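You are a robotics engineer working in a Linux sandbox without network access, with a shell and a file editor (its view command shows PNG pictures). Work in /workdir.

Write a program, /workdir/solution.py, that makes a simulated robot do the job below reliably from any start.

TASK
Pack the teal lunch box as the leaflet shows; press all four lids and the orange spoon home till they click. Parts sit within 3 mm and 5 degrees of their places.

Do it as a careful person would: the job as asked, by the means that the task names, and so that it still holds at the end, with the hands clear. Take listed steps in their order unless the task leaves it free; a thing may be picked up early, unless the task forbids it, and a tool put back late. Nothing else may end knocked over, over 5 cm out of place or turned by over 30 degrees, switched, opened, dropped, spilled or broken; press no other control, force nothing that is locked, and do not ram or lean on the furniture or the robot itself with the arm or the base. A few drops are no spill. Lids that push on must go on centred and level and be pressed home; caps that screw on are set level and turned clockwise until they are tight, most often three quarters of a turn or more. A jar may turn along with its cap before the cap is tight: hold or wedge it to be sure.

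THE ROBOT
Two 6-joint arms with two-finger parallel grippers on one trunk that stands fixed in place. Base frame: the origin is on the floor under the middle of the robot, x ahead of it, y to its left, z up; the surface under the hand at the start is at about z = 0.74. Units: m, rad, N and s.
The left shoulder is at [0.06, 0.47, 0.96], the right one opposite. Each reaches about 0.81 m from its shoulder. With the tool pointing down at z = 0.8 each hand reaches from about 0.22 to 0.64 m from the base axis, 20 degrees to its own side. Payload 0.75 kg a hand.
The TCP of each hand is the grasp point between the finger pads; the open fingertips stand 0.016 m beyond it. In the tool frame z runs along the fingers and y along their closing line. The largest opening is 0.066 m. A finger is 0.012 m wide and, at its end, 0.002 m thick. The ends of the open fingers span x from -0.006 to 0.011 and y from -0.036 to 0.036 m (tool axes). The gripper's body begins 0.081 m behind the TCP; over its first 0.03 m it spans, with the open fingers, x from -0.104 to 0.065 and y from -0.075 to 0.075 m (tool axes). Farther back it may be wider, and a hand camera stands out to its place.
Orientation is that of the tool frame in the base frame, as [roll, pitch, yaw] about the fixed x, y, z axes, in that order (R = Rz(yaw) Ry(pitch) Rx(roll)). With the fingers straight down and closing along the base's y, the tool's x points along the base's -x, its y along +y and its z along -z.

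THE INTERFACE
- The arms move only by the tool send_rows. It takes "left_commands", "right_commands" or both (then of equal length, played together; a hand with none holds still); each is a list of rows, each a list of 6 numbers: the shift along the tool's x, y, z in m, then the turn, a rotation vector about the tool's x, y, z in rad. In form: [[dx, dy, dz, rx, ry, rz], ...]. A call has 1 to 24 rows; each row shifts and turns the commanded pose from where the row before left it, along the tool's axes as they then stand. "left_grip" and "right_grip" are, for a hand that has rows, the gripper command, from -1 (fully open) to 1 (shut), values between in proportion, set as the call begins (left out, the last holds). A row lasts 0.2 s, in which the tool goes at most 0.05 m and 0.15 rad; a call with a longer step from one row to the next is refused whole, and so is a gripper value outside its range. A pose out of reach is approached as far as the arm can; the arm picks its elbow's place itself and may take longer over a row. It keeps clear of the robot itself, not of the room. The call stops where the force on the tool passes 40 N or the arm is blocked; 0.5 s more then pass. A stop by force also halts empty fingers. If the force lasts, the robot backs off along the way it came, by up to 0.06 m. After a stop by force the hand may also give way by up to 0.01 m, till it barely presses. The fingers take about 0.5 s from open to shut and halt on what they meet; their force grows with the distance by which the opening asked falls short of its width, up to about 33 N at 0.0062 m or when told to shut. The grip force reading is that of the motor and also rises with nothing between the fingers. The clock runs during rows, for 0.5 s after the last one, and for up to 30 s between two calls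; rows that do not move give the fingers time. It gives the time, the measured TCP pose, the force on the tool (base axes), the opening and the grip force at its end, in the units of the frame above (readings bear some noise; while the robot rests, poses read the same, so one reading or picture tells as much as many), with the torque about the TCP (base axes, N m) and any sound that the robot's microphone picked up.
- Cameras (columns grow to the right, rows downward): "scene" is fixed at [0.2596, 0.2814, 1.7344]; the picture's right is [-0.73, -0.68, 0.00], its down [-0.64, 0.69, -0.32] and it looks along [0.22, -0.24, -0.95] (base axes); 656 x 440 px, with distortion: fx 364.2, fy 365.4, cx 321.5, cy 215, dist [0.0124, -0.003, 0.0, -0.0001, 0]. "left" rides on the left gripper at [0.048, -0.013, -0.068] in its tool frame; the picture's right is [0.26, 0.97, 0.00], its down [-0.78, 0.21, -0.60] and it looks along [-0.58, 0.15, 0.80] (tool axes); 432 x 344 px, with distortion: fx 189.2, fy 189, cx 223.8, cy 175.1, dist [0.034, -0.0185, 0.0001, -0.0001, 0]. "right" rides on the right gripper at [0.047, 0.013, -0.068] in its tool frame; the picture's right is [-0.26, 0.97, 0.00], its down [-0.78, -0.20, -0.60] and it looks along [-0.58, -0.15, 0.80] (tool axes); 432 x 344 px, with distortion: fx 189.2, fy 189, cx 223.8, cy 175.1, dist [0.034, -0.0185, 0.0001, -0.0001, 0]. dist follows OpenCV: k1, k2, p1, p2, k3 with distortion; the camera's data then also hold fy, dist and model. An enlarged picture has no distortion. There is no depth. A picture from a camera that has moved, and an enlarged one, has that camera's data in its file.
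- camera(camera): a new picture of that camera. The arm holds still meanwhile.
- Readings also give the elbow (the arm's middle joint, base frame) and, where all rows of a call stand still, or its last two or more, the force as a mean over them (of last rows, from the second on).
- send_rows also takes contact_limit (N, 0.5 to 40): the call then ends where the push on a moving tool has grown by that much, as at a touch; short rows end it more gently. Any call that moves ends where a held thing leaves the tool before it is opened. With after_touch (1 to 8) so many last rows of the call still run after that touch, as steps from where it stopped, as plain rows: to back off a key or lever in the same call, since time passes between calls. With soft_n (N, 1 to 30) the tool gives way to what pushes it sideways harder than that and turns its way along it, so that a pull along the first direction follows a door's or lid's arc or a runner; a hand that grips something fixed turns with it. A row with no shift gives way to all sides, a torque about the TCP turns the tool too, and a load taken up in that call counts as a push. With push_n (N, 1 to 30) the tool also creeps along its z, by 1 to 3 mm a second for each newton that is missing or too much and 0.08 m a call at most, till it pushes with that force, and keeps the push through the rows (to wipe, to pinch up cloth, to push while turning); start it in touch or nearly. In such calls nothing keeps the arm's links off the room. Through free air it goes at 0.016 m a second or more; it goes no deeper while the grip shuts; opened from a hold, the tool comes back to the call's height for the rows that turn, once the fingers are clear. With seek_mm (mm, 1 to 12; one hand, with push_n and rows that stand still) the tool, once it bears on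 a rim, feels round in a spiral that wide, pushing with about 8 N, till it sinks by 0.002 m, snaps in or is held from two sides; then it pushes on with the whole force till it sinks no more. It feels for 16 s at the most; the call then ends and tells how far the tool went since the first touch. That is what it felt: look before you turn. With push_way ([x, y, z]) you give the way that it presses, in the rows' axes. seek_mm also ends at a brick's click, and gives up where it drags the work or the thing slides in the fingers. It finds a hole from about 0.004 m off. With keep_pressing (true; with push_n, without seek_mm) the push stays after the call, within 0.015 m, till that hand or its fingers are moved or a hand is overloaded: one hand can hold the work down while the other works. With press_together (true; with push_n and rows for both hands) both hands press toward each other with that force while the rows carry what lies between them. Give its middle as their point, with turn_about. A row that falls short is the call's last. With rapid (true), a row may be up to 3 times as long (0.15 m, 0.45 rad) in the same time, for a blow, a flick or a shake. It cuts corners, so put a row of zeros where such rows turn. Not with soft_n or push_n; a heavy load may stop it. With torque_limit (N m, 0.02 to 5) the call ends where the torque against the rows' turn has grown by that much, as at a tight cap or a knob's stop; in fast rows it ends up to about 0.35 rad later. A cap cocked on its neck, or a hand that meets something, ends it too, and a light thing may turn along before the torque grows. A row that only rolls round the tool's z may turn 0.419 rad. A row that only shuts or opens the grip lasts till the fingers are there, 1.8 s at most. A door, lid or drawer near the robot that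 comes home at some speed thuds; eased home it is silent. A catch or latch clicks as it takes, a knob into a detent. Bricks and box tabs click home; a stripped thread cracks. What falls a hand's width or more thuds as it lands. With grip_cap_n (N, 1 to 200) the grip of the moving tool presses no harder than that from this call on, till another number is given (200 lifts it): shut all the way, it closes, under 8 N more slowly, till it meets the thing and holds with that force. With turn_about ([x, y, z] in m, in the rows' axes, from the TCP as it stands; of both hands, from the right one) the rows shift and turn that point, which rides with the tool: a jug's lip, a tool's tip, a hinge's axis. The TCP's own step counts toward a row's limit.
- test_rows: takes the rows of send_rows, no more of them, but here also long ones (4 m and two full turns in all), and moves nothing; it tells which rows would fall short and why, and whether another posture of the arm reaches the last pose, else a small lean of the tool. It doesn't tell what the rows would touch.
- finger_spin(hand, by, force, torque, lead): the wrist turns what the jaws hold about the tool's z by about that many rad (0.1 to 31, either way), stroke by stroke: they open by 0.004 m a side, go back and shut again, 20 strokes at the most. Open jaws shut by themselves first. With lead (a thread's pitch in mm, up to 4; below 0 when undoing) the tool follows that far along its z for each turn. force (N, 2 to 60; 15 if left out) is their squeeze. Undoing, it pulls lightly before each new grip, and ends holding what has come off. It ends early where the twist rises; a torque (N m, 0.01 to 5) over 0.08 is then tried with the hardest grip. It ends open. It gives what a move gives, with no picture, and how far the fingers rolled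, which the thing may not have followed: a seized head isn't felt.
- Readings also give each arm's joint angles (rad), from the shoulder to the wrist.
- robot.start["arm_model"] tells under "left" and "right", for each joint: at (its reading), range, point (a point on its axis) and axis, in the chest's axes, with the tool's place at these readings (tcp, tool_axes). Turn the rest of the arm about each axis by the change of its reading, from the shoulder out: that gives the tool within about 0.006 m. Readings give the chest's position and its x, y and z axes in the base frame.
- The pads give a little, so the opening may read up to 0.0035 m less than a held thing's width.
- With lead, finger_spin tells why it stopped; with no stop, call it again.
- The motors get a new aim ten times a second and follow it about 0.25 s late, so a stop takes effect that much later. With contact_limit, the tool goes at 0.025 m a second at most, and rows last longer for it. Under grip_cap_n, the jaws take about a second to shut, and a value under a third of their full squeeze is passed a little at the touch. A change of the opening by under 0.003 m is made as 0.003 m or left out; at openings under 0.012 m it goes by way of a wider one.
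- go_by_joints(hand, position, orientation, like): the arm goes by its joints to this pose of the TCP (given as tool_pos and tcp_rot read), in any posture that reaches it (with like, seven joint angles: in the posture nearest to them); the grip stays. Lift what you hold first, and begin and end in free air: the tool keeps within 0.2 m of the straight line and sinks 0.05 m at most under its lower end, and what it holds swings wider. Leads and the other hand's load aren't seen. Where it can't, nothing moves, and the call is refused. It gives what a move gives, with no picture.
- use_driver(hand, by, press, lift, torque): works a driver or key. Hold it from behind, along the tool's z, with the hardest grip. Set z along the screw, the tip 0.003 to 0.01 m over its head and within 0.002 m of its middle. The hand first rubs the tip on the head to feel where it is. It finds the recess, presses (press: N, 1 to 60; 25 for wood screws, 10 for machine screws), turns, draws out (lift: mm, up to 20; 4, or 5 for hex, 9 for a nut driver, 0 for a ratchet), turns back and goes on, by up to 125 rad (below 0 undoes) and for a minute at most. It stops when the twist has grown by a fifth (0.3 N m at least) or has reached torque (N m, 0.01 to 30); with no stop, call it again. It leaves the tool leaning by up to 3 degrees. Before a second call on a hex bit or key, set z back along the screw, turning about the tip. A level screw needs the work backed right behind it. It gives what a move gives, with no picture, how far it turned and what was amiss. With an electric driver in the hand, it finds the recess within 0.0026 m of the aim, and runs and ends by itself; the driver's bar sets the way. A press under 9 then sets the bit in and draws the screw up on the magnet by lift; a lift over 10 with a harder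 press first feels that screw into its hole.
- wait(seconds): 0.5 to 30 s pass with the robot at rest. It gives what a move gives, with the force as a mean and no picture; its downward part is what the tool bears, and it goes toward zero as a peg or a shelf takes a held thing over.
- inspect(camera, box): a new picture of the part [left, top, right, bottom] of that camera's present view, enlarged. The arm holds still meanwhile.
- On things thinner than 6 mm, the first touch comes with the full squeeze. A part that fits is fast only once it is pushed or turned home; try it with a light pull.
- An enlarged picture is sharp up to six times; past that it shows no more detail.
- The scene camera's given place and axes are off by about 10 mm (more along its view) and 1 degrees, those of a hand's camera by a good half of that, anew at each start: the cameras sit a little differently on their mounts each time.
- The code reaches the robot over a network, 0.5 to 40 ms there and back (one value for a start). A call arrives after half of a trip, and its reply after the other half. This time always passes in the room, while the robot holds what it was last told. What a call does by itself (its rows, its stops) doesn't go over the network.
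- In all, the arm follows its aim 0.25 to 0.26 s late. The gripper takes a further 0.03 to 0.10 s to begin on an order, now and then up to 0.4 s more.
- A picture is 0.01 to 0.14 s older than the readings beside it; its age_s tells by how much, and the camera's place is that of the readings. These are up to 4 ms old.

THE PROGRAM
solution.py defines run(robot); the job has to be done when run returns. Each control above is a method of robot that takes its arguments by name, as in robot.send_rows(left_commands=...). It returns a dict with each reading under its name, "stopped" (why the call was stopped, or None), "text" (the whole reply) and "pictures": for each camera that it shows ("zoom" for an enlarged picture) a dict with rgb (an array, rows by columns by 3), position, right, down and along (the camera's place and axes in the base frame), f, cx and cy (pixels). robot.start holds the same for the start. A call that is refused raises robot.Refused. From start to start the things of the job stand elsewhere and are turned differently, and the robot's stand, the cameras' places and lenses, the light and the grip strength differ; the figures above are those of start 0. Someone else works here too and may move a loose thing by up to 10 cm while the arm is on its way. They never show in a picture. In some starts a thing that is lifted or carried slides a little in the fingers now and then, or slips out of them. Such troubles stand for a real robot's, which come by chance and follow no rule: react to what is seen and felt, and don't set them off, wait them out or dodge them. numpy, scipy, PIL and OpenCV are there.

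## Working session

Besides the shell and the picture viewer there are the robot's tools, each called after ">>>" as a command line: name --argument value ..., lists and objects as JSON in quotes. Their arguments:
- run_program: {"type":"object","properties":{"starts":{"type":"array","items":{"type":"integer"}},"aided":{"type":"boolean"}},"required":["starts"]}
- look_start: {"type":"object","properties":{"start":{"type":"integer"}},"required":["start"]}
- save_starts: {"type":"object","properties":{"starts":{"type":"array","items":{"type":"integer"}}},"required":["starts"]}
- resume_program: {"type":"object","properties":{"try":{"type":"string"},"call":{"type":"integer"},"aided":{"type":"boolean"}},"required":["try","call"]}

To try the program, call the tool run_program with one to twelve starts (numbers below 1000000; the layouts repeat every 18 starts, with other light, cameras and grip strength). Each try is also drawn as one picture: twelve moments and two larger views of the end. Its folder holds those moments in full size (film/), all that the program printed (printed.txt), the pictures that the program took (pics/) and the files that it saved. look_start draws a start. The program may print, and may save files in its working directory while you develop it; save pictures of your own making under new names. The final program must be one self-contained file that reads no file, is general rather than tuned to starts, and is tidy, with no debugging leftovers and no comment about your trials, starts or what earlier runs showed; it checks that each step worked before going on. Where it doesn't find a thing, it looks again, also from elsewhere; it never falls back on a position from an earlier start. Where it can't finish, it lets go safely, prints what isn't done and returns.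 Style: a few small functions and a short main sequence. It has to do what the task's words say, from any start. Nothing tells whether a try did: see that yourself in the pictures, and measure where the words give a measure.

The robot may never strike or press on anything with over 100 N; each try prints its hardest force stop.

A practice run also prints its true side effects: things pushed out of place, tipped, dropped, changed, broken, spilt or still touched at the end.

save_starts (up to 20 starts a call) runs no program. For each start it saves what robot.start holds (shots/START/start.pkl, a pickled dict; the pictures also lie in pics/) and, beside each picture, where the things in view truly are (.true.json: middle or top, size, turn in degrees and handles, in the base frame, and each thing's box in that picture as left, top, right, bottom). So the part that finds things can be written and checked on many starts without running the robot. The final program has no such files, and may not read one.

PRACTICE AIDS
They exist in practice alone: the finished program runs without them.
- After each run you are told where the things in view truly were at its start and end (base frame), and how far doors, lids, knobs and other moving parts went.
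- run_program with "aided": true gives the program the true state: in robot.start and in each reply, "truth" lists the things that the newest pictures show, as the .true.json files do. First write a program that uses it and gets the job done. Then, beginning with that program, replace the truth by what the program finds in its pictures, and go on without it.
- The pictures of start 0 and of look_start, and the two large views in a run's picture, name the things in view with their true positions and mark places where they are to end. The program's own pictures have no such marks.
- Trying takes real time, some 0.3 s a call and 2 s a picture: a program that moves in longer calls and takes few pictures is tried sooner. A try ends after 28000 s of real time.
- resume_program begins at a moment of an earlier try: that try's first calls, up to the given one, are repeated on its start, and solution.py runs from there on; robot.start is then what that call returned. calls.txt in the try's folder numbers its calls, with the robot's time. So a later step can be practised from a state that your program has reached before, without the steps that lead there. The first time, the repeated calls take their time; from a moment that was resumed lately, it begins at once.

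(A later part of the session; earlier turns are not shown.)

```bash
cd /workdir; cat src/70_work.py
```

```text
# ---------------------------------------------------------------- moving and looking

VIEWS = ((0.55, 65, 0), (0.42, 72, 25), (0.42, 55, -25), (0.45, 85, 0))  # distance, elevation and bearing


def above(bench, hand, tool, margin, gap):
    """That tool pose over the given one in which hand and load stay gap above all that is within margin of them."""
    depth = Relief(bench.standing(), tool[:3, 3], margin).depth(tool, hand.hull())
    return raised(tool, max(depth + gap, 0))


def travel(bench, hand, goal):
    """Goes to goal over the top of all things."""
    tops = [apply(thing.pose, thing.points)[:, 2].max() for thing in bench.standing() if thing.radius < 0.3]
    ceiling, hull = max(tops + [TABLE + 0.06]) + 0.032, hand.hull()
    start, end = (raised(tool, max(ceiling - apply(tool, hull)[:, 2].min(), 0)) for tool in (hand.tool.pose, goal))
    hand.go(start, end, goal, speed=FAST)


def snap(eyes, *things):
    """Pictures by these eyes; one that is far from the things takes a close-up of them."""
    points = np.vstack([apply(thing.pose, thing.points) for thing in things])
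    return {eye: eye.picture(points if norm(points.mean(0) - eye.tool.pose[:3, 3]) > 0.2 else None) for eye in eyes}


def watch(bench, hand):
    """Takes an empty hand aside, to where its camera has the box in view."""
    goal = hand.view(bench.box.pose[:3, 3] + (0, 0, 0.12), 0.39, 29)
    if not hand.load and norm(offset(hand.tool.pose, goal)[:3]) > 0.04:
        travel(bench, hand, goal)
        if bench.box.found:
            bench.adjust(snap([hand], bench.box), bench.box)


def viewpoints(bench, middle):
    """Gives one eye after another that has middle in view: the overhead one, then the nearer empty hand from several sides."""
    for hand in bench.hands:
        watch(bench, hand)
    yield bench.overhead
    hand = min(bench.hands, key=lambda hand: norm(hand.shoulder - middle) + (hand.load is not None))
    hand.grip(WIDE_OPEN)
    for view in VIEWS:
        travel(bench, hand, hand.view(middle, *view))
        yield hand


def seek(bench, things, middle, reach, holders=()):
    """Looks for things around middle from one viewpoint after another. Holders gives likely places, by a thing's name."""
    for eye in viewpoints(bench, middle):
        pictures = {eye: eye.picture(middle + grid((1, 1, 0), 1) * (reach + min(thing.radius for thing in things) / 2))}
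        bench.adjust(pictures)
        for thing in [thing for thing in things if not thing.found]:
            likely = [place for place in dict(holders).get(thing.name, ()) if len(bench.vacant(thing, place[None, :3, 3]))]
            if not bench.choose(thing, pictures, [bench.nudged(thing, pictures[eye], place) for place in likely], STANDING, 0.4):
                bench.choose(thing, pictures, bench.candidates(thing, pictures[eye], middle, reach))
            if thing.found and thing.radius > 0.1:
                bench.adjust(pictures, loose={thing: STANDING if likely else ROUGH})
        if all(thing.found for thing in things):
            return True
    return False


def find_again(bench, thing):
    """Looks for a thing that is not where the map has it: nearby first, then farther around."""
    thing.attach(None)
    thing.found, middle, yaw = False, thing.pose[:3, 3] * (1, 1, 0) + (0, 0, TABLE), yaw_of(thing.pose)
    if not any(seek(bench, [thing], middle, reach) for reach in (0.13, 0.3)):
        raise Trouble(f"the {thing.name} is not to be found")
    if (thing.ends > 1 or thing in bench.trays) and np.cos(yaw_of(thing.pose) - yaw) < 0:
        thing.local = thing.local @ at(yaw=180)
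    if thing not in [bench.box] + bench.trays:
        inside = (np.abs(inv(bench.box.pose) @ thing.pose)[:2, 3] < (0.11, 0.075)).all()
        thing.attach(bench.box if inside else min(bench.trays, key=lambda tray: norm((tray.pose - thing.pose)[:3, 3])))


def take_stock(bench):
    """Looks from above whether all things are where the map has them, and finds those that aren't."""
    for hand in bench.hands:
        watch(bench, hand)
    for base in [bench.box] + bench.trays:
        pictures = snap([bench.overhead], base)
        matches = bench.adjust(pictures, base) if base.found else {}
        if total(matches, bench.family(base)).share < 0.35:
            find_again(bench, base)
            pictures = snap([bench.overhead], base)
            matches = bench.adjust(pictures, base)
        for thing in bench.family(base)[1:]:
            if thing in matches and matches[thing].count > 25 and matches[thing].share < 0.25 and base in bench.trays:
                place = bench.nudged(thing, pictures[bench.overhead], thing.local)
                thing.found = bench.choose(thing, pictures, [place], STANDING, 0.4) > 0
    for thing in bench.kit:
        if not thing.found:
            find_again(bench, thing)


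def require(bench, matches, thing, least):
    """Counts a thing as lost unless it and what it carries have shown in the pictures."""
    if max(matches[thing].share, total(matches, bench.family(thing)).share) < least:
        thing.found = False
        raise Trouble(f"the {thing.name} is not where it was")


# ---------------------------------------------------------------- handling things

FIRM = 36  # N, the hardest push for a part that clicks


def take(bench, hand, thing, grip, grips, squeeze=200):
    """Grips a thing, after two looks from close by."""
    watch(bench, bench.other(hand))
    hand.grip(WIDE_OPEN)
    travel(bench, hand, above(bench, hand, thing.pose @ grip, 25 * MM, 25 * MM))
    for first in (True, False):
        pictures = snap([hand], thing)
        require(bench, bench.adjust(pictures, thing), thing, 0.4)
        if thing.ends > 1 and bench.choose(thing, pictures, [thing.local, thing.local @ at(yaw=180)], PACKED, lead=10) > 1:
            raise Trouble(f"the {thing.name} lies the other way round")
        gate = above(bench, hand, raised(thing.pose @ grip, 10 * MM), 7 * MM, 6 * MM)
        if first or hand.miss(gate, TIP) > 2 * MM:
            hand.approach(raised(gate, 12 * MM), gate, thing.pose @ grip, TIP, 2 * MM)
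    hand.grip(grips.loose if bench.box in thing.chain()[1:] else grips.wide)
    if not hand.lower(TIP, thing.pose @ grip) or hand.miss(thing.pose @ grip, TIP) > 4 * MM:
        raise Trouble(f"the fingers did not get down to the {thing.name}")
    hand.grip(0, squeeze)
    if not hand.holds(grips.width):
        raise Trouble(f"the fingers did not close on the {thing.name} as they should")


def let_go(bench, hand, grips):
    """Opens the fingers a little, and draws them up along their pads till they are clear."""
    held = hand.width
    for more in (4 * MM, 7 * MM):
        if hand.width < held + 2.5 * MM:
            hand.grip(max(grips.loose, held + more))
    hand.load, across = None, hand.tool.pose[:3, 1]
    hand.shift(pose(14 * MM * ((0, 0, 1) - across[2] * across)) @ hand.tool.pose, TIP)
    hand.go(above(bench, hand, hand.tool.pose, 10 * MM, 20 * MM))


def stand_box(bench, jobs):
    """Slides the box by its wall to where both hands reach their places in it, unless it stands there."""
    box, slide = bench.box, choose_stand(bench, jobs)
    if slide:
        hand, grip, grips, stand = slide
        try:
            take(bench, hand, box, grip, grips)
            box.attach(hand.tool)
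            hand.go(stand @ inv(box.local))
        finally:
            box.local, box.parent = flat(*box.pose[:2, 3], TABLE, yaw_of(box.pose)), None
            hand.relax()
            let_go(bench, hand, grips)
        find_again(bench, box)


def fetch(bench, job):
    """Takes a thing and lifts it clear."""
    hand, thing = job.hand, job.thing
    grip, hold = choose_grip(bench, job)
    take(bench, hand, thing, grip, job.grips, job.squeeze)
    job.done = False
    if bench.box not in thing.chain():
        job.origin = thing.parent, thing.local
    miss = apply(inv(hand.tool.pose) @ thing.pose @ grip, TIP) - TIP
    square, tray = thing.pose @ hold @ pose(-miss * (1, 0, 1)), thing.parent
    thing.local, thing.parent, hand.load = pose(miss * (1, 0, 1)) @ inv(hold), hand.tool, thing
    if abs(grip[2, 1] - hold[2, 1]) > 0.05 and tray in bench.trays:
        hand.go(square, speed=SLOW)  # what is taken askew jams in its holder; at full stretch the tray comes along a little
        tray.local = pose((apply(hand.tool.pose, TIP) - apply(square, TIP)) * (1, 1, 0)) @ tray.local
    hand.go(raised(hand.tool.pose, 25 * MM), speed=SLOW)


def check_load(bench, job):
    """Sees how the held thing lies in the fingers and to its host. A host that it covers is taken as it was last seen."""
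    hand, thing, base = job.hand, job.thing, job.host.chain()[-1]
    if not hand.holds(job.grips.width):
        raise Trouble(f"the {thing.name} has slipped out")
    pictures = snap([*bench.hands] + [bench.overhead] * job.covers, base, thing)
    fixed = [base, bench.other(hand), bench.overhead] * job.covers
    matches = bench.adjust(pictures, base, fixed=fixed)
    if matches[thing].share < 0.7 and bench.has_slid(hand, pictures):
        bench.adjust(pictures, base, fixed=fixed)
        raise Trouble(f"the {thing.name} has slid in the fingers")
    if not job.covers or job.misfit()[1] > 18 * MM:
        require(bench, matches, base, 0.25)


def aim(bench, job, tool, step, onward, play):
    """Brings the held thing to a step from its seat, and looks whether it is there."""
    hand = job.hand
    for _ in range(3):
        spot = apply(job.thing.local, job.thing.middle)
        hand.approach(above(bench, hand, raised(tool(step), 12 * MM), 4 * MM, 8 * MM), tool(step), tool(onward), spot, play)
        check_load(bench, job)
        if hand.miss(tool(step), spot) < 1.4 * play:
            break


def insert(bench, job):
    """Brings the held thing to its first gate, and lowers it through the others. Tells whether it has got to its seat."""
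    hand, thing, (way_round, rise) = job.hand, job.thing, choose_seat(bench, job)
    far_end = at(yaw=180 * (job.sway > 0 and job.place[:3, 0] @ (job.place[:3, 3] - hand.shoulder) < 0))
    gate, *gates = [far_end @ step @ far_end for step in job.gates]  # the far end first, so that no joint has to turn back

    def tool(step):
        return job.place @ step @ way_round @ inv(thing.local)

    def upright(height):
        return inv(job.place) @ raised(job.place, height)

    clear = upright((above(bench, hand, tool(gate), 6 * MM, 6 * MM) - tool(gate))[2, 3]) @ gate
    gate, end = upright(gate[2, 3]) if job.cant else gate, upright(rise + (1.5 if job.soft else -1.5) * MM)
    onward = gates[1] if gates else raised(end, 4 * MM)
    aim(bench, job, tool, clear, clear if job.soft else onward, 2.5 * MM)
    for _ in range(3 if job.soft else 1):
        aim(bench, job, tool, gate, onward, job.play)
        spot, way = apply(thing.local, thing.middle), [tool(step) for step in gates + [end]]
        if job.sway:
            hand.lower(spot, *way[:-3])
            hand.wriggle(spot, way[-3], job.sway * job.place[:3, 1])
        free = hand.lower(spot, *way[-2 * (job.sway > 0):])
        check_load(bench, job)
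        aside, height, tilt = job.misfit()
        if aside < 1.4 * MM or not free:
            break
    return aside < job.slack and height < rise + job.stroke + 4.5 * MM and (tilt < 1.1 * DEG or not job.covers)


def deliver(bench, job):
    """Puts the held thing on its seat, and lets go."""
    hand, thing, clicks = job.hand, job.thing, job.hand.clicks
    watch(bench, bench.other(hand))
    if job.covers:
        require(bench, bench.adjust(snap([bench.other(hand), bench.overhead], job.host), job.host), job.host, 0.4)
    hover = job.place @ job.gates[0] @ choose_seat(bench, job)[0] @ inv(thing.local)
    travel(bench, hand, above(bench, hand, hover, 25 * MM, 32 * MM))
    check_load(bench, job)
    if not insert(bench, job):
        raise Trouble(f"the {thing.name} did not go down on to its seat")
    if job.push:
        hand.press(job.push, apply(thing.local, thing.middle))
    elif not job.soft:
        hand.relax()
    job.done = job.stroke > 0 and hand.clicks > clicks
    if job.push == FIRM and not job.done:
        raise Trouble(f"the {thing.name} did not click")
    thing.attach(job.host)
    x, y, _ = apply(thing.local, thing.middle) + (0, job.cant * thing.middle[2], 0)
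    thing.local = flat(x, y, job.seat[2, 3] + job.stroke * (not job.done), yaw_of(thing.local))
    let_go(bench, hand, job.grips)


def check_seat(bench, job):
    """Looks where a thing has come to lie."""
    thing, base = job.thing, job.host.chain()[-1]
    job.hand.grip(WIDE_OPEN)
    matches = bench.adjust(snap(bench.hands, base), base, {thing: RELEASED})
    if job.done:
        thing.local = job.seat @ at(yaw=yaw_of(inv(job.seat) @ thing.local) / DEG * (thing.period < np.pi))
        return
    require(bench, matches, thing, 0.3)
    if not job.seated():
        raise Trouble(f"the {thing.name} does not sit right")
    if not job.stroke:
        thing.local, job.done = flat(*apply(thing.local, thing.middle)[:2], job.seat[2, 3], yaw_of(thing.local)), True


def tamp(bench, job):
    """Presses a thing home with the shut fingertips."""
    hand, thing, clicks = job.hand, job.thing, job.hand.clicks
    top = apply(thing.pose, (*apply(job.grips.tools[0, 0], TIP)[:2], thing.points[:, 2].max()))
    goal = pose(top - apply(hand.tool.pose, TIP)) @ hand.tool.pose
    hand.grip(0)
    hand.approach(raised(goal, 22 * MM), raised(goal, 10 * MM), goal, TIP, 1.5 * MM)
    hand.lower(TIP, goal)
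    hand.press(FIRM, TIP)
    job.done = hand.clicks > clicks
    hand.go(above(bench, hand, hand.tool.pose, 10 * MM, 20 * MM))


def put_back(bench, job):
    """Sets the held thing down where it came from."""
    host, seat = job.origin
    deliver(bench, replace(job, host=host, seat=seat, gates=(at(z=22),), slack=4.5 * MM, cant=0, sway=0, stroke=0, push=0, covers=False))


def recover(bench, job):
    """After a mishap: frees the hand from what it touches, and finds what has been lost."""
    hand, thing = job.hand, job.thing
    if hand.load and not hand.holds(job.grips.width):
        thing.attach(None)
        hand.load, thing.found = None, False
    if hand.load:
        tilt = min(job.misfit()[2], 8 * DEG) * (job.sway > 0)  # what is wedged askew comes free when its low end is raised
        level = raised(about(thing.pose[:3, 3], job.place[:3, :3] @ thing.pose[:3, :3].T if tilt else np.eye(3)), tilt * thing.radius)
        hand.go(level @ hand.tool.pose, speed=SLOW)
        hand.go(above(bench, hand, raised(hand.tool.pose, 10 * MM), 6 * MM, 10 * MM))
    else:
        hand.grip(max(hand.width + 3 * MM, job.grips.loose))
        hand.go(above(bench, hand, raised(hand.tool.pose, 30 * MM), 10 * MM, 20 * MM))
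    lost = not all(other.found for other in bench.kit)
    if hand.load and (lost or job.covers):
        host, seat = job.origin
        travel(bench, hand, raised(pose((host.pose @ seat - thing.pose)[:3, 3]) @ hand.tool.pose, 0.07))
    if lost:
        take_stock(bench)


def attempt(bench, job, rest, anew):
    """Tries once to get a part on to its seat. If it is still held, it is first set down and taken anew on demand."""
    if job.hand.load and anew:
        put_back(bench, job)
    if not job.hand.load:
        stand_box(bench, [job] + rest)
        fetch(bench, job)
    deliver(bench, job)
    check_seat(bench, job)
    for _ in range(2):
        if not job.done:
            tamp(bench, job)
            check_seat(bench, job)


def pack(bench, job, rest):
    """Gets one part on to its seat, in as many attempts as it takes. The rest are the jobs still to come."""
    anew = False
    for number in range(1, 11):
        try:
            attempt(bench, job, rest, anew)
        except Trouble as trouble:
            print(f"{job.thing.name}: {trouble}")
            anew = isinstance(trouble, BadHold) or number % 4 == 0
            recover(bench, job)
        if job.done or job.soft and job.thing.parent is job.host and job.misfit()[0] < 8 * MM:
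            return
    raise Trouble(f"the {job.thing.name} could not be packed")


def review(bench, packed, rest):
    """Looks over all that is in the box, and packs again what has left its seat."""
    for hand in bench.hands:
        watch(bench, hand)
    bench.adjust(snap([bench.overhead, *bench.hands], bench.box), bench.box, {job.thing: STANDING for job in packed if job.soft})
    for job in packed:
        if job.soft and job.misfit()[0] > 2.8 * MM:
            print(f"The {job.thing.name} lies a little beside its place.")
```

```bash
cd /workdir; cat src/80_jobs.py src/90_main.py; cat dev/rec.py dev/none.py dev/e14.py
```

```text
# ---------------------------------------------------------------- the leaflet

def list_jobs(bench):
    """The parts in the leaflet's order, with their places in the box. Its y leads to the side with the three rings."""
    box, lid, left, right = bench.box, bench.lid, bench.left, bench.right
    rolls = ((0, 0), (5, 1), (-5, 1), (10, 4), (-10, 4), (16, 9), (-16, 9))

    def along(z, *spots):
        return [(x, 0, z, yaw, cost) for x, cost in spots for yaw in (0, 180)]

    def divider(name, shape, seat, spots, gates, sway=0, **symmetry):
        grips = Grips(3, along(30, *spots), (0, 12, 24, 35, 43), rolls)
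        return Job(bench.add(name, shape, **symmetry), right, box, seat, grips, gates, play=0.8 * MM, drop=15 * MM, sway=sway)

    jobs = [divider("long divider", divider_shape(221, (3, 9, 35, 41)), at(0, 12.5, 4.3), ((-20, 0), (-55, 0.8), (65, 1)),
                    (at(-2.2, 0, 61, tilt=2), at(-1.8, 0, 56, tilt=2), at(1.2, 0, 49, tilt=2), at(0.8, 0, 39, tilt=2), at(z=29)), 2.2 * MM, ends=2)]
    jobs += [divider("short divider", divider_shape(86), at(x, -32.5, 4.3, 90), ((0, 0), (16, 0.5), (-16, 0.5), (30, 1.5), (-30, 1.5)),
                     (at(2, 0, 56), at(2, 0, 50), at(-1, 0, 50), at(z=40)), period=180) for x in (6, 38)]
    pots = {colour: bench.add(f"{colour} {filling} pot", pot_shape(colour), 15)
            for colour, filling in (("green", "guacamole"), ("red", "salsa"), ("yellow", "queso"))}
    jobs += [Job(pot, left, box, at(x, 45, 4.3), Grips(48.5, [(0, 0, 25, 0, 0)]), (at(z=12),), drop=4 * MM)
             for pot, x in zip(pots.values(), (-70, 0, 70))]
    jobs += [Job(bench.add(f"{colour} pot lid", pot_lid_shape(colour), 15), left, pot, at(z=32), Grips(57, [(0, 0, 2.5, 0, 0)]),
                 (at(z=24),), play=0.8 * MM, stroke=4 * MM, push=8) for colour, pot in pots.items()]
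    roll = Grips(36, [(x, 0, 19, 0, abs(x) / 3) for x in (0, -12, 12)])
    jobs += [Job(bench.add("foil burrito", burrito_shape(), 180), left, box, at(-53.2, y, 4.3), roll,
                 (at(z=56),), slack=2.3 * MM, drop=20 * MM, cant=cant * DEG, squeeze=5, soft=True)
             for y, cant in ((-53.9, -13), (-10.3, 8))]
    jobs += [Job(bench.add("blue ice pack", ice_shape(), 180), left, box, at(22, -32.5, 4.3, 90), Grips(20, [(0, 0, 37, 0, 0)]),
                 (at(z=50),), slack=2.3 * MM, drop=10 * MM, soft=True),
             Job(bench.add("mandarin", mandarin_shape(), 15), left, box, at(75.2, -32.5, 4.3), Grips(50, [(0, 0, 14, 0, 0)]),
                 (at(z=56),), slack=2.3 * MM, drop=10 * MM, squeeze=5, soft=True)]
    return jobs + [Job(lid, right, box, at(z=52), Grips(16, along(12, (0, 0), (15, 1), (-15, 1)), rolls=rolls[:3]),
                       (at(z=9),), play=0.6 * MM, stroke=1 * MM, push=FIRM, covers=True),
                   Job(bench.add("orange spoon", spoon_shape()), right, lid, at(21.2, -50, 9),
                       Grips(12, along(3, (-20, 0), (-10, 0.5), (-30, 0.5)), rolls=rolls[:3]), (at(z=13),), play=0.7 * MM, slack=2.2 * MM, stroke=9 * MM, push=FIRM)]


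def survey(bench, jobs):
    """Finds the box, the board and the tray, and the parts on these."""
    for hand in bench.hands:
        hand.find_mount()
        watch(bench, hand)
        if not hand.mount_known:
            hand.find_mount()
    if not any(seek(bench, [bench.box], bench.box.pose[:3, 3], reach) for reach in (0.16, 0.3)):
        raise Trouble("the box is not to be found")
    for hand, name, width, colour in ((bench.left, "board", 228, "wood"), (bench.right, "tray", 268, "dark")):
        tray, parts = bench.add(name, tray_shape(width, colour), 180), [job.thing for job in jobs if job.hand is hand]
        if not any(seek(bench, [tray], bench.box.pose[:3, 3] - (0.04, 0.28 * hand.sign, 0), reach) for reach in (0.12, 0.2)):
            raise Trouble(f"the {name} is not to be found")
        tray.local = max((tray.local @ turned for turned in tray.symmetries), key=lambda place: place[0, 1])
        bench.trays.append(tray)
        surroundings = bench.add("surroundings", surroundings_shape(width, -hand.sign))
        surroundings.parent, surroundings.found = tray, True
        holders = {"long divider": [tray.pose @ at(0, 85, 4, yaw) for yaw in (0, 180)],
                   "short divider": [tray.pose @ at(x, 142, 4) for x in (60, -60)]}
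        if not any(seek(bench, parts, tray.pose[:3, 3], reach, holders) for reach in (0.18, 0.3)):
            raise Trouble("not found: " + ", ".join(part.name for part in parts if not part.found))
        for one, twin in combinations(parts, 2):
            if one.name == twin.name:
                one.local, twin.local = sorted((one.local, twin.local), key=lambda place: norm(place[:3, 3] - hand.shoulder))
        for part in parts:
            part.attach(tray)
    for hand in bench.hands:
        bench.adjust(snap([hand], bench.box))


# ---------------------------------------------------------------- the whole job

def give_up(bench, jobs):
    """Sets down what is still held: where it came from if that can be done, or else gently where the hand is."""
    for job in jobs:
        if job.hand.load is job.thing:
            try:
                recover(bench, job)
                if job.hand.load:
                    put_back(bench, job)
            except Trouble:
                hand, hull = job.hand, job.hand.hull()
                clearance = -Relief(bench.standing(), hand.tool.pose[:3, 3], 0).depth(hand.tool.pose, hull)
                hand.lower(TIP, raised(hand.tool.pose, -clearance))
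                let_go(bench, hand, job.grips)


def run(robot):
    bench = Bench(robot)
    jobs = list_jobs(bench)
    try:
        survey(bench, jobs)
        for number, job in enumerate(jobs):
            if job.covers:
                review(bench, jobs[:number], jobs[number:])
            pack(bench, job, jobs[number + 1:])
    except Trouble as trouble:
        print(f"Giving up: {trouble}.")
        give_up(bench, jobs)
    for hand in bench.hands:
        watch(bench, hand)
    undone = [job.thing.name for job in jobs if not job.done]
    print("Not done: " + ", ".join(undone) if undone else "The lunch box is packed and closed.")


import pickle, time, os, traceback
np.set_printoptions(precision=2, suppress=True, linewidth=220)
LOG = open('log.txt', 'w'); U = spread(1, 1, 1, 1, 1, 1); TAP = None; T0 = time.time()
import builtins
def say(*a): builtins.print(f'[{len(TAP.log)} {TAP.time:.0f} {time.time() - T0:.0f}]', *a, file=LOG, flush=True)
class Tap:
    """records every call"""
    def __init__(s, robot):
        s.r = robot; s.start = robot.start; s.Refused = robot.Refused; s.log = [('start', {}, dict(robot.start), None)]; s.tag = None; s.truth = {}; s.time = 0; s.limit = 1700; s.seen = {}; s.see(robot.start)
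    def see(s, r):
        if r.get('truth'): s.truth = r['truth']; s.seen.update({x['name']: [x] for x in s.truth})
    def __getattr__(s, name):
        def f(**kw):
            if s.time > s.limit: raise TimeoutError
            r = getattr(s.r, name)(**kw); s.log.append((name, kw, r, s.tag)); s.see(r); s.time = r.get('time', s.time)
            odd = {k: v for k, v in r.items() if v is not None and not k.startswith(('left', 'right', 'chest')) and 'times;' not in k and 'allow a turn' not in k and 'so far' not in k and k not in ('text', 'truth', 'pictures', 'time')}
            if odd or any(w in r.get('text', '') for w in ('click', 'thud', 'sound', 'heard')): say('   !!', odd, [l for l in r['text'].split('\n') if any(w in l for w in ('click', 'thud', 'sound', 'heard'))])
            return r
        return f
    def save(s): pickle.dump(s.log, open('log.pkl', 'wb'))
def overlay(P, bodies, scene, k=2, reach=2, gamma=0.75):
    im = (255 * (np.clip(P.rgb, 0, 255) / 255) ** gamma).astype(np.uint8)
    im = cv2.resize(im, None, fx=k, fy=k, interpolation=cv2.INTER_CUBIC)
    for l in trace(P, bodies, scene, fine=True):
        e, c = find_edges(P, l, reach); j = (np.abs(e) + 99 * (c == 0)).argmin(1); m, c = e[np.arange(len(j)), j], c[np.arange(len(j)), j]; px = P.project(apply(l.body.pose, l.points))[0]
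        for u, mm, cc in zip(px, m, c):
            col = (0, 255, 0) if cc > 0 and abs(mm) < 0.6 else (255, 255, 0) if cc > 0 and abs(mm) < 1.3 else (255, 0, 0) if cc > 0 else (255, 0, 255)
            cv2.circle(im, tuple(np.round(((u + .5) * k - .5) * 8).astype(int)), 9, col, -1, cv2.LINE_AA, 3)
    return im
def short(n): return ''.join(w[:3] for w in n.split())
def state(b):
    fr = b.kit + [f for h in (*b.hands, b.overhead) for f in (h.tool, h.camera)]
    return dict(frames=[(f.local.copy(), fr.index(f.parent) if f.parent else None, f.found) for f in fr], names=[t.name for t in b.kit], over=b.overhead.doubt,
                hands=[dict(bias=h.bias.copy(), memories=h.memories[-1:], doubt=h.doubt, q=h.q.copy(), width=h.width, load=b.kit.index(h.load) if h.load else None, arm=h.forearm.local, lead=h.lead.copy(), command=h.command.copy(), mount_known=h.mount_known) for h in b.hands])
STATES = []
def versus(b, thing, host):
    """map and truth: thing in the host's frame"""
    def true(t):
        c = [x for x in TAP.truth if x['name'] == t.name] or getattr(TAP, 'seen', {}).get(t.name) if t is host else [x for x in TAP.truth if x['name'] == t.name]
        if not c: return None
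        x = min(c, key=lambda x: norm(t.pose[:2, 3] - SHIFT[0] - x['centre'][:2])); return flat(*x['centre'], x['yaw'] * DEG)
    SHIFT = [np.zeros(2)]; h = true(host)
    if h is None: return ''
    SHIFT[0] = host.pose[:2, 3] - h[:2, 3]; a = true(thing)
    if a is None or h is None: return ''
    m = inv(h) @ a
    c = lambda t: pose((t.points.min(0) + t.points.max(0)) / 2); e = inv(host.pose @ c(host)) @ thing.pose @ c(thing)
    return f'true {m[:3, 3] / MM} yaw {yaw_of(m) / DEG:.0f} tilt {[x.get("tilt") for x in TAP.truth if x["name"] == thing.name]} map-true {(e - m)[:3, 3] / MM}'
def spy():
    g = globals(); adjust = Bench.adjust
    def adjust2(b, pictures, focus=None, loose=(), fixed=()):
        before = {h: h.tool.local for h in pictures}; n = len(TAP.log); STATES.append((n, TAP.tag, [h.side for h in pictures], focus and b.kit.index(focus), {b.kit.index(k): v for k, v in dict(loose).items()}, state(b)))
        M = adjust(b, pictures, focus, loose, fixed)
        say('  look', *[f'{h.side[0]} {offset(before[h], h.tool.local) / U}' for h in pictures], ' '.join(f'{short(t.name)}:{m.share:.2f}/{m.count}' for t, m in M.items() if m.count > 9))
        for h, P in pictures.items():
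            cv2.imwrite(f'v{n:04d}{h.side[0]}.jpg', overlay(P, b.things() + h.fingers, b.scene())[..., ::-1])
            if h.load: say('    in hand', h.load.local[:3, 3] / MM, Rotation.from_matrix(h.load.local[:3, :3]).as_euler('xyz') / DEG, ' in box', offset(np.eye(4), inv(b.box.pose) @ h.load.pose) / U, versus(b, h.load, b.box))
        return M
    Bench.adjust = adjust2
    swoop = Arm.swoop
    def swoop2(h, top, goal, spot, wrist):
        n = len(TAP.log); swoop(h, top, goal, spot, wrist); say('  swoop', len(TAP.log) - n, offset(goal @ pose(spot), h.read @ pose(spot)) / U, 'dq', (h.q[3:] - wrist) * 1000)
    tv = g['travel']
    def tv2(b, h, goal):
        r = h.reading(goal); tv(b, h, goal); say('  swoop travel', h.side[0], offset(r, h.read) / U)
    g['travel'] = tv2
    Arm.swoop = swoop2
    lower = Hand.lower
    def lower2(h, spot, *goals):
        ok = lower(h, spot, *goals); say('  lower', ok, offset(goals[-1] @ pose(spot), h.tool.pose @ pose(spot)) / U); return ok
    Hand.lower = lower2
    press = Arm.press
    def press2(h, *a, **k):
        r = h.read; n = len(TAP.log); ok = press(h, *a, **k); say('  press', offset(r, h.read) / U, ' '.join('%.1f:%.0f%s' % ((x[2][h.side + '_tool_pos'][2] - r[2, 3]) / MM, x[2][h.side + '_force'][2], '*' * bool(x[2].get('heard'))) for x in TAP.log[n:])); return ok
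    Arm.press = press2
    wr = Hand.wriggle
    def wr2(h, spot, goal, sway):
        wr(h, spot, goal, sway); say('  wriggle', offset(goal @ pose(spot), h.tool.pose @ pose(spot)) / U)
    Hand.wriggle = wr2
    slid = Bench.has_slid
    def slid2(b, h, P):
        l = h.load.local; r = slid(b, h, P)
        if r: say('SLID', offset(l, h.load.local) / U)
        return r
    Bench.has_slid = slid2
    g['print'] = lambda *a: say('TROUBLE', *a)
    cs = g['check_seat']
    def cs2(b, job):
        try: cs(b, job)
        finally: say('END', job.thing.name, np.array(job.misfit()) / U[[0, 0, 3]], 'done' * job.done, versus(b, job.thing, b.box))
    g['check_seat'] = cs2
    grip = Hand.grip
    def grip2(h, w, *a):
        grip(h, w, *a); say(f'  grip {h.side[0]} {w / MM:.1f} -> {h.width / MM:.1f}', TAP.log[-1][2][h.side + '_grip_force'])
    Hand.grip = grip2
    def traced(name, show):
        f = g[name]
        def f2(*a, **k):
            say(name, *[x.thing.name if isinstance(x, Job) else getattr(x, 'name', getattr(x, 'side', '')) for x in a[1:]]); t = time.process_time()
            r = f(*a, **k)
            if show: say(' ', name, '->', show(r, *a), f'cpu {time.process_time() - t:.1f}')
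            return r
        g[name] = f2
    def eul(m): return f'{apply(m, TIP) / MM} {Rotation.from_matrix(m[:3, :3] @ about_y(np.pi)).as_euler("yxz") / DEG}'
    for name, show in dict(seek=lambda r, *a: r, find_again=None, tamp=None, put_back=None, fetch=None, deliver=None, take_stock=None, choose_grip=lambda r, *a: (eul(r[0]), eul(r[1])[-16:]), choose_seat=lambda r, *a: (round(yaw_of(r[0]) / DEG), round(r[1] / MM, 1)),
                           choose_stand=lambda r, b, *a: (b.box.pose[:2, 3] / MM, round(yaw_of(b.box.pose) / DEG), r and (r[0].side, eul(r[1]), r[3][:2, 3] / MM, round(yaw_of(r[3]) / DEG)))).items():
        if name in g: traced(name, show)
real_run = globals().get('run')
def main(R):
    g = globals(); pk = g['pack']; rv = g['review']
    def pk2(b, job, rest): R.tag = job.thing.name; return pk(b, job, rest)
    def rv2(b, packed, rest):
        R.tag = 'review'; rv(b, packed, rest); say('REVIEW', *[f'{short(j.thing.name)} {j.misfit()[0] / MM:.1f} {versus(b, j.thing, b.box)};' for j in packed if j.soft])
    g['pack'], g['review'] = pk2, rv2
    real_run(R)
def run(robot):
    global TAP
    TAP = Tap(robot); spy()
    try: main(TAP)
    except Exception: say(traceback.format_exc())
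    finally: TAP.save(); pickle.dump(STATES, open('states.pkl', 'wb')); say('cpu', time.process_time())

def main(R):
    b = Bench(R); jobs = list_jobs(b); R.limit = 1100
    survey(b, jobs)
    jobs = [jobs[k] for k in (0, 1, 2, 9, 10, 11, 12)]
        R.tag = job.thing.name
        pack(b, job, jobs[k + 1:])
    R.tag = 'review'; review(b, jobs, []); say('REVIEW', *[f'{short(j.thing.name)} {j.misfit()[0] / MM:.1f} {versus(b, j.thing, b.box)};' for j in jobs if j.soft])
```

```bash
cd /workdir; sed -n 1,90p src/40_arm.py; cat dev/w.py; cat dev/t7.py dev/t6.py; cat lg show
```

```text
# ---------------------------------------------------------------- arms and hands

FAST, GENTLE, SLOW = 0.2, 0.06, 0.025  # m/s
TIP = np.array([3.8, 0, 16]) * MM  # the point between the fingertips
WIDE_OPEN = 65.9 * MM
ARM_JOINTS = np.array([1, 1, 1, 0, 0, 0])
WRIST_BAND = 0.009  # the wrist moves in jerks of about this size


class Arm:
    """Kinematics of one arm, and moves that allow for the sag and the friction of its joints. Poses are as read."""

    STIFFNESS = np.array([43, 230, 180, 12, 60, 10])
    LEAD = np.array([[-5, -23, -7, -8, -12, -5], [5, 6, 15, 5, -2, 7]]) * 1e-3  # of a falling and a rising joint's aim

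    def __init__(self, robot, side):
        self.robot, self.side, self.sign = robot, side, 1 if side == "right" else -1
        model = robot.start["arm_model"][side]
        shoulder, elbow, wrist = np.array(model["point"])[[1, 3, 5]]
        self.shoulder = shoulder + robot.start["chest position"]
        self.upper, self.fore, self.length = norm(elbow - shoulder), norm(wrist - elbow), norm(model["tcp"] - wrist)
        self.bend = np.arctan2(norm((elbow - shoulder)[:2]), (elbow - shoulder)[2]) - model["at"][1]
        self.limits = np.delete(model["range"], 2, axis=0).T
        self.lead, self.clicks = self.LEAD, 0
        self.note(robot.start)
        self.command = self.read

    def note(self, reply):
        """Takes the joint angles from both kinds of reading."""
        joints = np.delete(reply[self.side + "_joint angles"], 2)
        tool = pose(reply[self.side + "_tool_pos"], Rotation.from_euler("xyz", reply[self.side + "_tcp_rot"]).as_matrix())
        weights = np.repeat([3, 0.6], 3)
        slopes = self.jacobian(joints) * weights[:, None]
        self.q = joints + np.linalg.solve(slopes.T @ slopes + np.eye(6), slopes.T @ (weights * offset(self.forward(joints), tool)))
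        self.read, self.width = self.forward(self.q), reply[self.side + "_grip_width"]

    def forward(self, q):
        base = about_z(self.sign * q[0])
        upper, fore = base @ about_y(q[1] + self.bend), base @ about_y(q[1] + q[2])
        tool = fore @ about_z(self.sign * q[3]) @ about_y(q[4]) @ about_z(self.sign * q[5])
        return pose(self.shoulder + self.upper * upper[:, 2] + self.fore * fore[:, 2] + self.length * tool[:, 2], tool)

    def jacobian(self, q, spot=(0, 0, 0)):
        """How a spot on the tool shifts and turns with each joint."""
        here, *near = (self.forward(q + step) @ pose(spot) for step in 1e-5 * np.eye(7, 6, -1))
        return np.array([offset(here, there) for there in near]).T / 1e-5

    def solve(self, tool):
        """Joint angles for a tool pose, with the arm stretched toward it if it is too far."""
        to_wrist = tool[:3, 3] - self.length * tool[:3, 2] - self.shoulder
        heading, distance = np.arctan2(to_wrist[1], to_wrist[0]), norm(to_wrist)
        slope = np.arctan2(norm(to_wrist[:2]), to_wrist[2])
        upper, fore = (np.arccos(min((a * a + distance ** 2 - b * b) / (2 * a * distance), 1))
                       for a, b in ((self.upper, self.fore), (self.fore, self.upper)))
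        m = (about_z(heading) @ about_y(slope + fore)).T @ tool[:3, :3]
        return np.array([self.sign * heading, slope - upper - self.bend, upper + fore + self.bend,
                         self.sign * np.arctan2(m[1, 2], m[0, 2]), np.arccos(min(m[2, 2], 1)),
                         self.sign * np.arctan2(m[2, 1], -m[2, 0])])

    def slack(self, q):
        """How far the joints stay from their ends, from a stretched arm and from a straight wrist."""
        return min((q - self.limits[0]).min(), (self.limits[1] - q).min(), (q[2] - self.bend - 0.12) / 2, q[4] - 0.15)

    def nearest(self, tool):
        """Joint angles for a tool pose that is drawn toward the shoulder as far as it is out of reach."""
        inward = (self.shoulder - tool[:3, 3]) * (1, 1, 0)
        for share in np.arange(0, 0.3, 0.002):
            q = self.solve(pose(share * inward) @ tool)
            if q[1] < self.limits[1, 1] - 0.015 and q[2] > self.bend + 0.14:
                break
        return q

    def way(self, start, goal, speed):
        """Joint angles, row by row, for a straight way on which the tool turns about the vertical as its wrist allows."""
        shift, change = goal[:3, 3] - start[:3, 3], goal[:3, :3] @ start[:3, :3].T
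        short = yaw_of(change)
        tilt, ways = Rotation.from_matrix(about_z(-short) @ change).as_rotvec(), []
        for spin in (short, short - np.copysign(2 * np.pi, short))[:1 + (abs(short) > 0.05)]:
            count = int(max(norm(shift), 0.3 * (abs(spin) + norm(tilt))) / (0.2 * speed)) + 1
            steps = np.r_[0.5, np.ones(count - 1), 0.5] if speed > SLOW else np.ones(count)
            ways.append([self.nearest(pose(start[:3, 3] + s * shift, about_z(s * spin) @ turn(s * tilt) @ start[:3, :3]))
                         for s in np.cumsum(steps) / count])
        return min(ways, key=lambda way: np.abs(np.diff([self.solve(start)] + way, axis=0)).sum())

    def send(self, aims, **options):
        """Commands these joint angles, row by row."""
        rows = []
        for aim in aims:
# offline helpers on top of the real sources
import sys, glob, pickle, time, json, os
sys.path.insert(0, '/workdir/dev')
from sheet import load, pic, mosaic, sheet
for f in sorted(glob.glob('/workdir/src/*.py')): exec(compile(open(f).read(), f, 'exec'))
exec(open('/workdir/dev/rec.py').read().replace("open('log.txt', 'w')", "sys.stdout").replace('def run(', 'def run_('))
def given(p): return pose(p['position'], Rotation.from_matrix(np.array([p['right'], p['down'], p['along']]).T).as_matrix())
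draw = overlay
def ms(M): return ' '.join(f'{short(b.name)}:{m.share:.2f}/{m.count}' for b, m in M.items() if m.count)
def eul(m): return f'{apply(m, TIP) / MM} {Rotation.from_matrix(m[:3, :3] @ about_y(np.pi)).as_euler("yxz") / DEG}'
def true_bench(s):
    """a bench with the map filled from the truth of a saved start"""
    class F: start = pickle.load(open(f'/workdir/shots/{s}/start.pkl', 'rb'))
    tr = json.load(open(glob.glob(f'/workdir/shots/{s}/pics/*scene.true.json')[0])); tr = tr if isinstance(tr, list) else tr.get('things', tr)
    b = Bench(F); jobs = list_jobs(b); tr = list(tr)
    for t in b.kit[:]:
        x = next(x for x in tr if x['name'] == t.name); tr.remove(x)
        t.local = flat(*x['centre'][:2], TABLE + .004 * (t is not b.box), x['yaw'] * DEG); t.found = True
    tray = b.add('tray', tray_shape(268, 'dark'), 180); tray.local = jobs[0].thing.local @ at(0, -83, -4)
    board = b.add('board', tray_shape(228, 'wood'), 180)
    pots = np.mean([j.thing.pose[:3, 3] for j in jobs[3:6]], 0); P = sorted((j.thing.pose[:2, 3] for j in jobs[3:6]), key=lambda p: p[1]); y = np.arctan2(*(P[2] - P[0])[::-1]) + np.pi
    board.local = flat(*pots[:2], TABLE, y) @ at(0, -133)
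    for t, w, i in ((tray, 268, -1), (board, 228, 1)):
        t.found = True; u = b.add('surroundings', surroundings_shape(w, i)); u.parent, u.found = t, True
    b.trays = [board, tray]
    return b, jobs
class Replay:
    """the looks of a run, with the map as it stood before each"""
    def __init__(s, run):
        s.L = pickle.load(open(f'/workdir/runs/{run}/log.pkl', 'rb')); s.S = pickle.load(open(f'/workdir/runs/{run}/states.pkl', 'rb'))
    def at(s, n, which=0):
        global TAP
        e = [x for x in s.S if x[0] == n][which]; st = e[-1]
        class F: start = s.L[0][2]
        b = Bench(F); jobs = list_jobs(b)
        for nm in st['names'][len(b.kit):]:
            if nm == 'surroundings': b.add(nm, surroundings_shape(*((228, 1) if b.kit[-1].name == 'board' else (268, -1))))
            else: b.add(nm, tray_shape(*((228, 'wood') if nm == 'board' else (268, 'dark'))), 180)
        fr = b.kit + [f for h in (*b.hands, b.overhead) for f in (h.tool, h.camera)]; b.overhead.doubt = st.get('over', 1); b.trays = [t for t in b.kit if t.name in ('board', 'tray')]
        for h, d in zip(b.hands, st['hands']):
            h.__dict__.update(d); h.load = b.kit[d['load']] if d['load'] is not None else None; h.read = h.forward(h.q); h.forearm.local = d.get('arm', h.forearm.local)
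            for f, w in zip(h.fingers, (1, -1)): f.local = pose((0, w * h.width / 2, 0))
        for f, (l, p, fo) in zip(fr, st['frames']): f.local, f.parent, f.found = l, fr[p] if p is not None else None, fo
        P = {}
        for side in e[2]:
            h = getattr(b, side.replace('scene', 'overhead')); r = [x[2] for x in s.L[:n] if x[0] == 'inspect' and x[1]['camera'] == side][-1]; P[h] = Picture(r['pictures']['zoom'], h.camera)
        class T: truth = ([x[2]['truth'] for x in s.L[:n] if x[2].get('truth')] or [[]])[-1]; log = []; time = 0
        TAP = T
        focus = b.kit[e[3]] if len(e) > 5 and e[3] is not None else None
        return b, jobs, P, focus, {b.kit[k]: v for k, v in e[-2].items()}
def views(b, P, k=2): return [overlay(p, b.things() + h.fingers, b.scene(), k) for h, p in P.items()]
def save(ims, cols=2):
    w = min(864, 1728 // cols); ims = [cv2.resize(i, (w, w * 688 // 864), interpolation=cv2.INTER_AREA) for i in ims]
    while len(ims) % cols: ims.append(ims[0] * 0)
    cv2.imwrite('/workdir/pics/a.png', np.vstack([np.hstack(ims[i:i + cols]) for i in range(0, len(ims), cols)])[..., ::-1])
def track(run, lo, hi, side, spot=TIP, frame=None):
    """the read pose after each call, against the first, in the box's axes"""
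    R = Replay(run); n = max(x[0] for x in R.S if x[0] <= lo); b = R.at(n, -1)[0]; h = getattr(b, side); A = b.box.pose[:3, :3]; first = None
    if h.load is not None and spot is TIP: spot = apply(h.load.local, h.load.middle)
    for i in range(lo - 1, hi):
        nm, kw, r, _ = R.L[i]
        if side + '_tool_pos' not in r: continue
        Arm.note(h, r); m = h.read @ pose(spot)
        if first is None: first = m; q0 = h.q
        o = offset(first, m); print(i + 1, nm[:4], len(kw.get(side + '_commands', [])), o[:3] @ A / MM, o[3:] @ A / DEG, 'dq', np.round((h.q - q0) * 1000).astype(int), 'F', np.array(r[side + '_force']) @ A, round(r[side + '_grip_width'] / MM, 1), r.get('heard') or '')
def follow(run, lo, hi, side, name, near=None):
    """the true pose of a thing in the box after each call, beside the read fingertips"""
    L = pickle.load(open(f'/workdir/runs/{run}/log.pkl', 'rb')); first = None; box = None
    for i in range(hi):
        nm, kw, r, _ = L[i]; T = r.get('truth') or []
        box = next((x for x in T if x['name'] == 'teal lunch box'), box)
        if i < lo - 1 or nm != 'send_rows': continue
        B = flat(*box['centre'][:2], TABLE, box['yaw'] * DEG); A = B[:3, :3]
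        tip = apply(pose(r[side + '_tool_pos'], Rotation.from_euler('xyz', r[side + '_tcp_rot']).as_matrix()), TIP)
        if first is None: first = tip
        c = sorted((x for x in T if x['name'] == name), key=lambda x: norm(tip[:2] - x['centre'][:2]))[:1]
        print(i + 1, len(kw.get(side + '_commands', [])), 'tip', (tip - first) @ A / MM, 'w %.1f' % (r[side + '_grip_width'] / MM), 'F', np.array(r[side + '_force']) @ A, *[f"thing {apply(inv(B), x['centre']) / MM} {x['yaw'] - box['yaw']:.0f} t{x.get('tilt')}" for x in c], 'box', box['centre'][:2])
def joints(run, lo, hi, side):
    """commanded and read joints, call by call"""
    R = Replay(run); e = max((x for x in R.S if x[0] <= lo), key=lambda x: x[0]); n = e[0]; b = R.at(n, -1)[0]; h = getattr(b, side); cmd = h.command; q0 = h.q; print('lead', (h.lead * 1000).round().astype(int).tolist(), 'q', q0)
    for i in range(n, hi):
        nm, kw, r, _ = R.L[i]
        if side + '_commands' not in kw: continue
        for row in kw[side + '_commands']: cmd = cmd @ pose(row[:3], turn(row[3:]))
        Arm.note(h, r)
        if i >= lo - 1: print(i + 1, len(kw[side + '_commands']), 'aim', np.round((h.solve(cmd) - q0) * 1000).astype(int), 'q', np.round((h.q - q0) * 1000).astype(int), 'aim-q', np.round((h.solve(cmd) - h.q) * 1000).astype(int), apply(h.read, TIP) / MM)
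# burrito errors in chained replays of the looks with a held or packed burrito
from w import *
import w, sys, multiprocessing as mp
def err(b, thing):
    T = w.TAP.truth; box = [x for x in T if x['name'] == 'teal lunch box']; c = [x for x in T if x['name'] == 'foil burrito']
    if not box or not c: return None
    B = inv(flat(*box[0]['centre'][:2], TABLE, box[0]['yaw'] * DEG)); m = apply(inv(b.box.pose) @ thing.pose, (0, 0, 0.018))
    return min(((m - apply(B, x['centre'])) / MM for x in c), key=norm)
def one(a):
    run, variant = a; exec(variant, vars(w)); R = Replay(run); out = []; chain = {}; count = {}
    for n, tag, sides, focus, loose, st in R.S:
        if tag not in ('foil burrito', 'review') or len(sides) < 2: continue
        b, jobs, P, focus, loose = R.at(n); h = b.left
        if h.load:
            k = b.kit.index(h.load)
            if k in chain: h.load.local = chain[k]
            count[k] = count.get(k, 0) + 1
            M = b.adjust(P, focus, w.HOLD(h.load, count[k])); chain[k] = h.load.local
            z = (inv(b.box.pose) @ h.load.pose)[2, 3]
            out.append((run, n, 'first' if count[k] == 1 else 'low' if z < 0.03 else 'gate', k, err(b, h.load), M[h.load].share))
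        else:
            M = b.adjust(P, focus, loose)
            for t in loose:
                if t.name == 'foil burrito': out.append((run, n, 'rev' if tag == 'review' else 'end', b.kit.index(t), err(b, t), M[t].share))
    return out
w.HOLD = lambda t, k: {}
if __name__ == '__main__':
    runs = sys.argv[1].split(',')
    for variant in sys.argv[2:]:
        with mp.Pool(2, maxtasksperchild=1) as p: out = sum(p.map(one, [(r, variant) for r in runs], 1), [])
        print('##', variant)
        for kind in ('first', 'gate', 'low', 'end', 'rev'):
            E = np.array([np.r_[o[4], o[5]] for o in out if o[2] == kind and o[4] is not None])
            if len(E): print(kind, len(E), 'mean', E.mean(0), 'sd', E.std(0)[:3], 'max', np.abs(E).max(0)[:3], flush=True)
from w import *
for s in map(int, sys.argv[1:] or range(18)):
    b,jobs=true_bench(s)
    for j in jobs: j.thing.attach(b.trays[j.hand is b.right])
    if norm(jobs[1].thing.pose[:3,3]-b.right.shoulder)>norm(jobs[2].thing.pose[:3,3]-b.right.shoulder): jobs[1].thing.local,jobs[2].thing.local=jobs[2].thing.local,jobs[1].thing.local
    out=[f'{s}:']
    for k,j in enumerate(jobs):
        try: loc=j.thing.local; choose_grip(b,j); j.thing.local=loc; need=False
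        except Trouble: need=True
        r=choose_stand(b,jobs[k:]) if True else None
        if r: b.box.local=r[3]; out.append(f'BOX {(b.box.pose[:2,3]/MM).round()} {yaw_of(b.box.pose)/DEG:.0f}')
        try:
            g,h=choose_grip(b,j); par,loc=j.thing.parent,j.thing.local
            j.thing.parent,j.thing.local=j.hand.tool,inv(h); w,rise=choose_seat(b,j)
            e=Rotation.from_matrix(g[:3,:3]@about_y(np.pi)).as_euler("yxz")/DEG; t=j.place@w@h
            d=norm((t[:3,3]-j.hand.length*t[:3,2]-j.hand.shoulder)[:2])/MM
            if k not in (4,6,7,8): out.append(f'{short(j.thing.name)[:4]} l{-e[0]:.0f} r{e[1]:.0f} ^{rise/MM:.0f} d{d:.0f}'.replace('-0 ','0 ').replace(' r0','').replace(' ^0',''))
        except Trouble as t: out.append(f'{short(j.thing.name)} FAIL')
        j.thing.parent,j.thing.local=j.host,j.seat
    print(*out,sep=' | ')
#!/usr/bin/env python3
# lg RUN [from to] [-v]: compact log
import sys,re
a=[x for x in sys.argv[1:] if x[0]!='-']; v='-v' in sys.argv; q='-q' in sys.argv
lo,hi=(int(a[1]),int(a[2])) if len(a)>2 else (16,10**9)
cur=''; out=[]; n=0
def rnd(t): return re.sub(r'\s+',' ',re.sub(r'-?\d+\.\d*',lambda m:('%.1f'%float(m.group())).replace('-0.0','0').replace('.0','') if ':' not in t[max(0,m.start()-1):m.start()] else m.group()[1:],t)).replace('[ ','[').replace(' ]',']')
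for l in open(f'/workdir/runs/{a[0]}/log.txt'):
    m=re.match(r'\[(\d+) (\d+) \d+\] (.*)',l)
    if not m:
        if lo<=n<=hi: print(l.rstrip()[:200])
        continue
    n,t=int(m.group(1)),m.group(3).strip()
    w=t.split()
    if 'stops so far' in t and 'stopped' not in t and 'heard' not in t: continue
    if w[0] in('fetch','deliver','tamp'): cur=''.join(x[:3] for x in w[1:])
    if not lo<=n<=hi or (w[0] in('choose_grip','choose_seat','choose_stand','seek') and '->' not in t): continue
    if q and w[0] in('look','in','swoop','grip','choose_seat','deliver','seek'): continue
    if w[0]=='swoop':
        if not v: continue
    if w[0]=='grip' and not v and w[2]!='0.0': continue
    if w[0]=='look': t=' '.join(x for x in w if ':' not in x or x.startswith(('teal',cur or 'teal')))
    if w[0]=='in' and not v: t=t[t.index('in box'):]; t='   '+re.sub(r'true \[.*?\] yaw \S+ ','',t)
    print(n,rnd(t)[:260])
#!/bin/bash
# show RUN cols names... : overlays side by side into pics/a.png
cd /workdir; rm -f pics/a.png; python3 - "$@" <<'PY'
import sys,cv2,numpy as np,glob
run,cols,names=sys.argv[1],int(sys.argv[2]),sys.argv[3:]
ims=[]
for n in names:
    r=run
    if ':' in n: r,n=n.split(':')
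    f=f'runs/{r}/v{int(n[:-1]):04d}{n[-1]}.jpg'; im=cv2.resize(cv2.imread(f),(864,688))
    w=min(864,1728//cols); im=cv2.resize(im,(w,w*688//864),interpolation=cv2.INTER_AREA); cv2.putText(im,r+' '+n,(4,16),0,.5,(255,255,255),1); ims.append(im)
while len(ims)%cols: ims.append(ims[0]*0)
cv2.imwrite('pics/a.png',np.vstack([np.hstack(ims[i:i+cols]) for i in range(0,len(ims),cols)]))
PY
```

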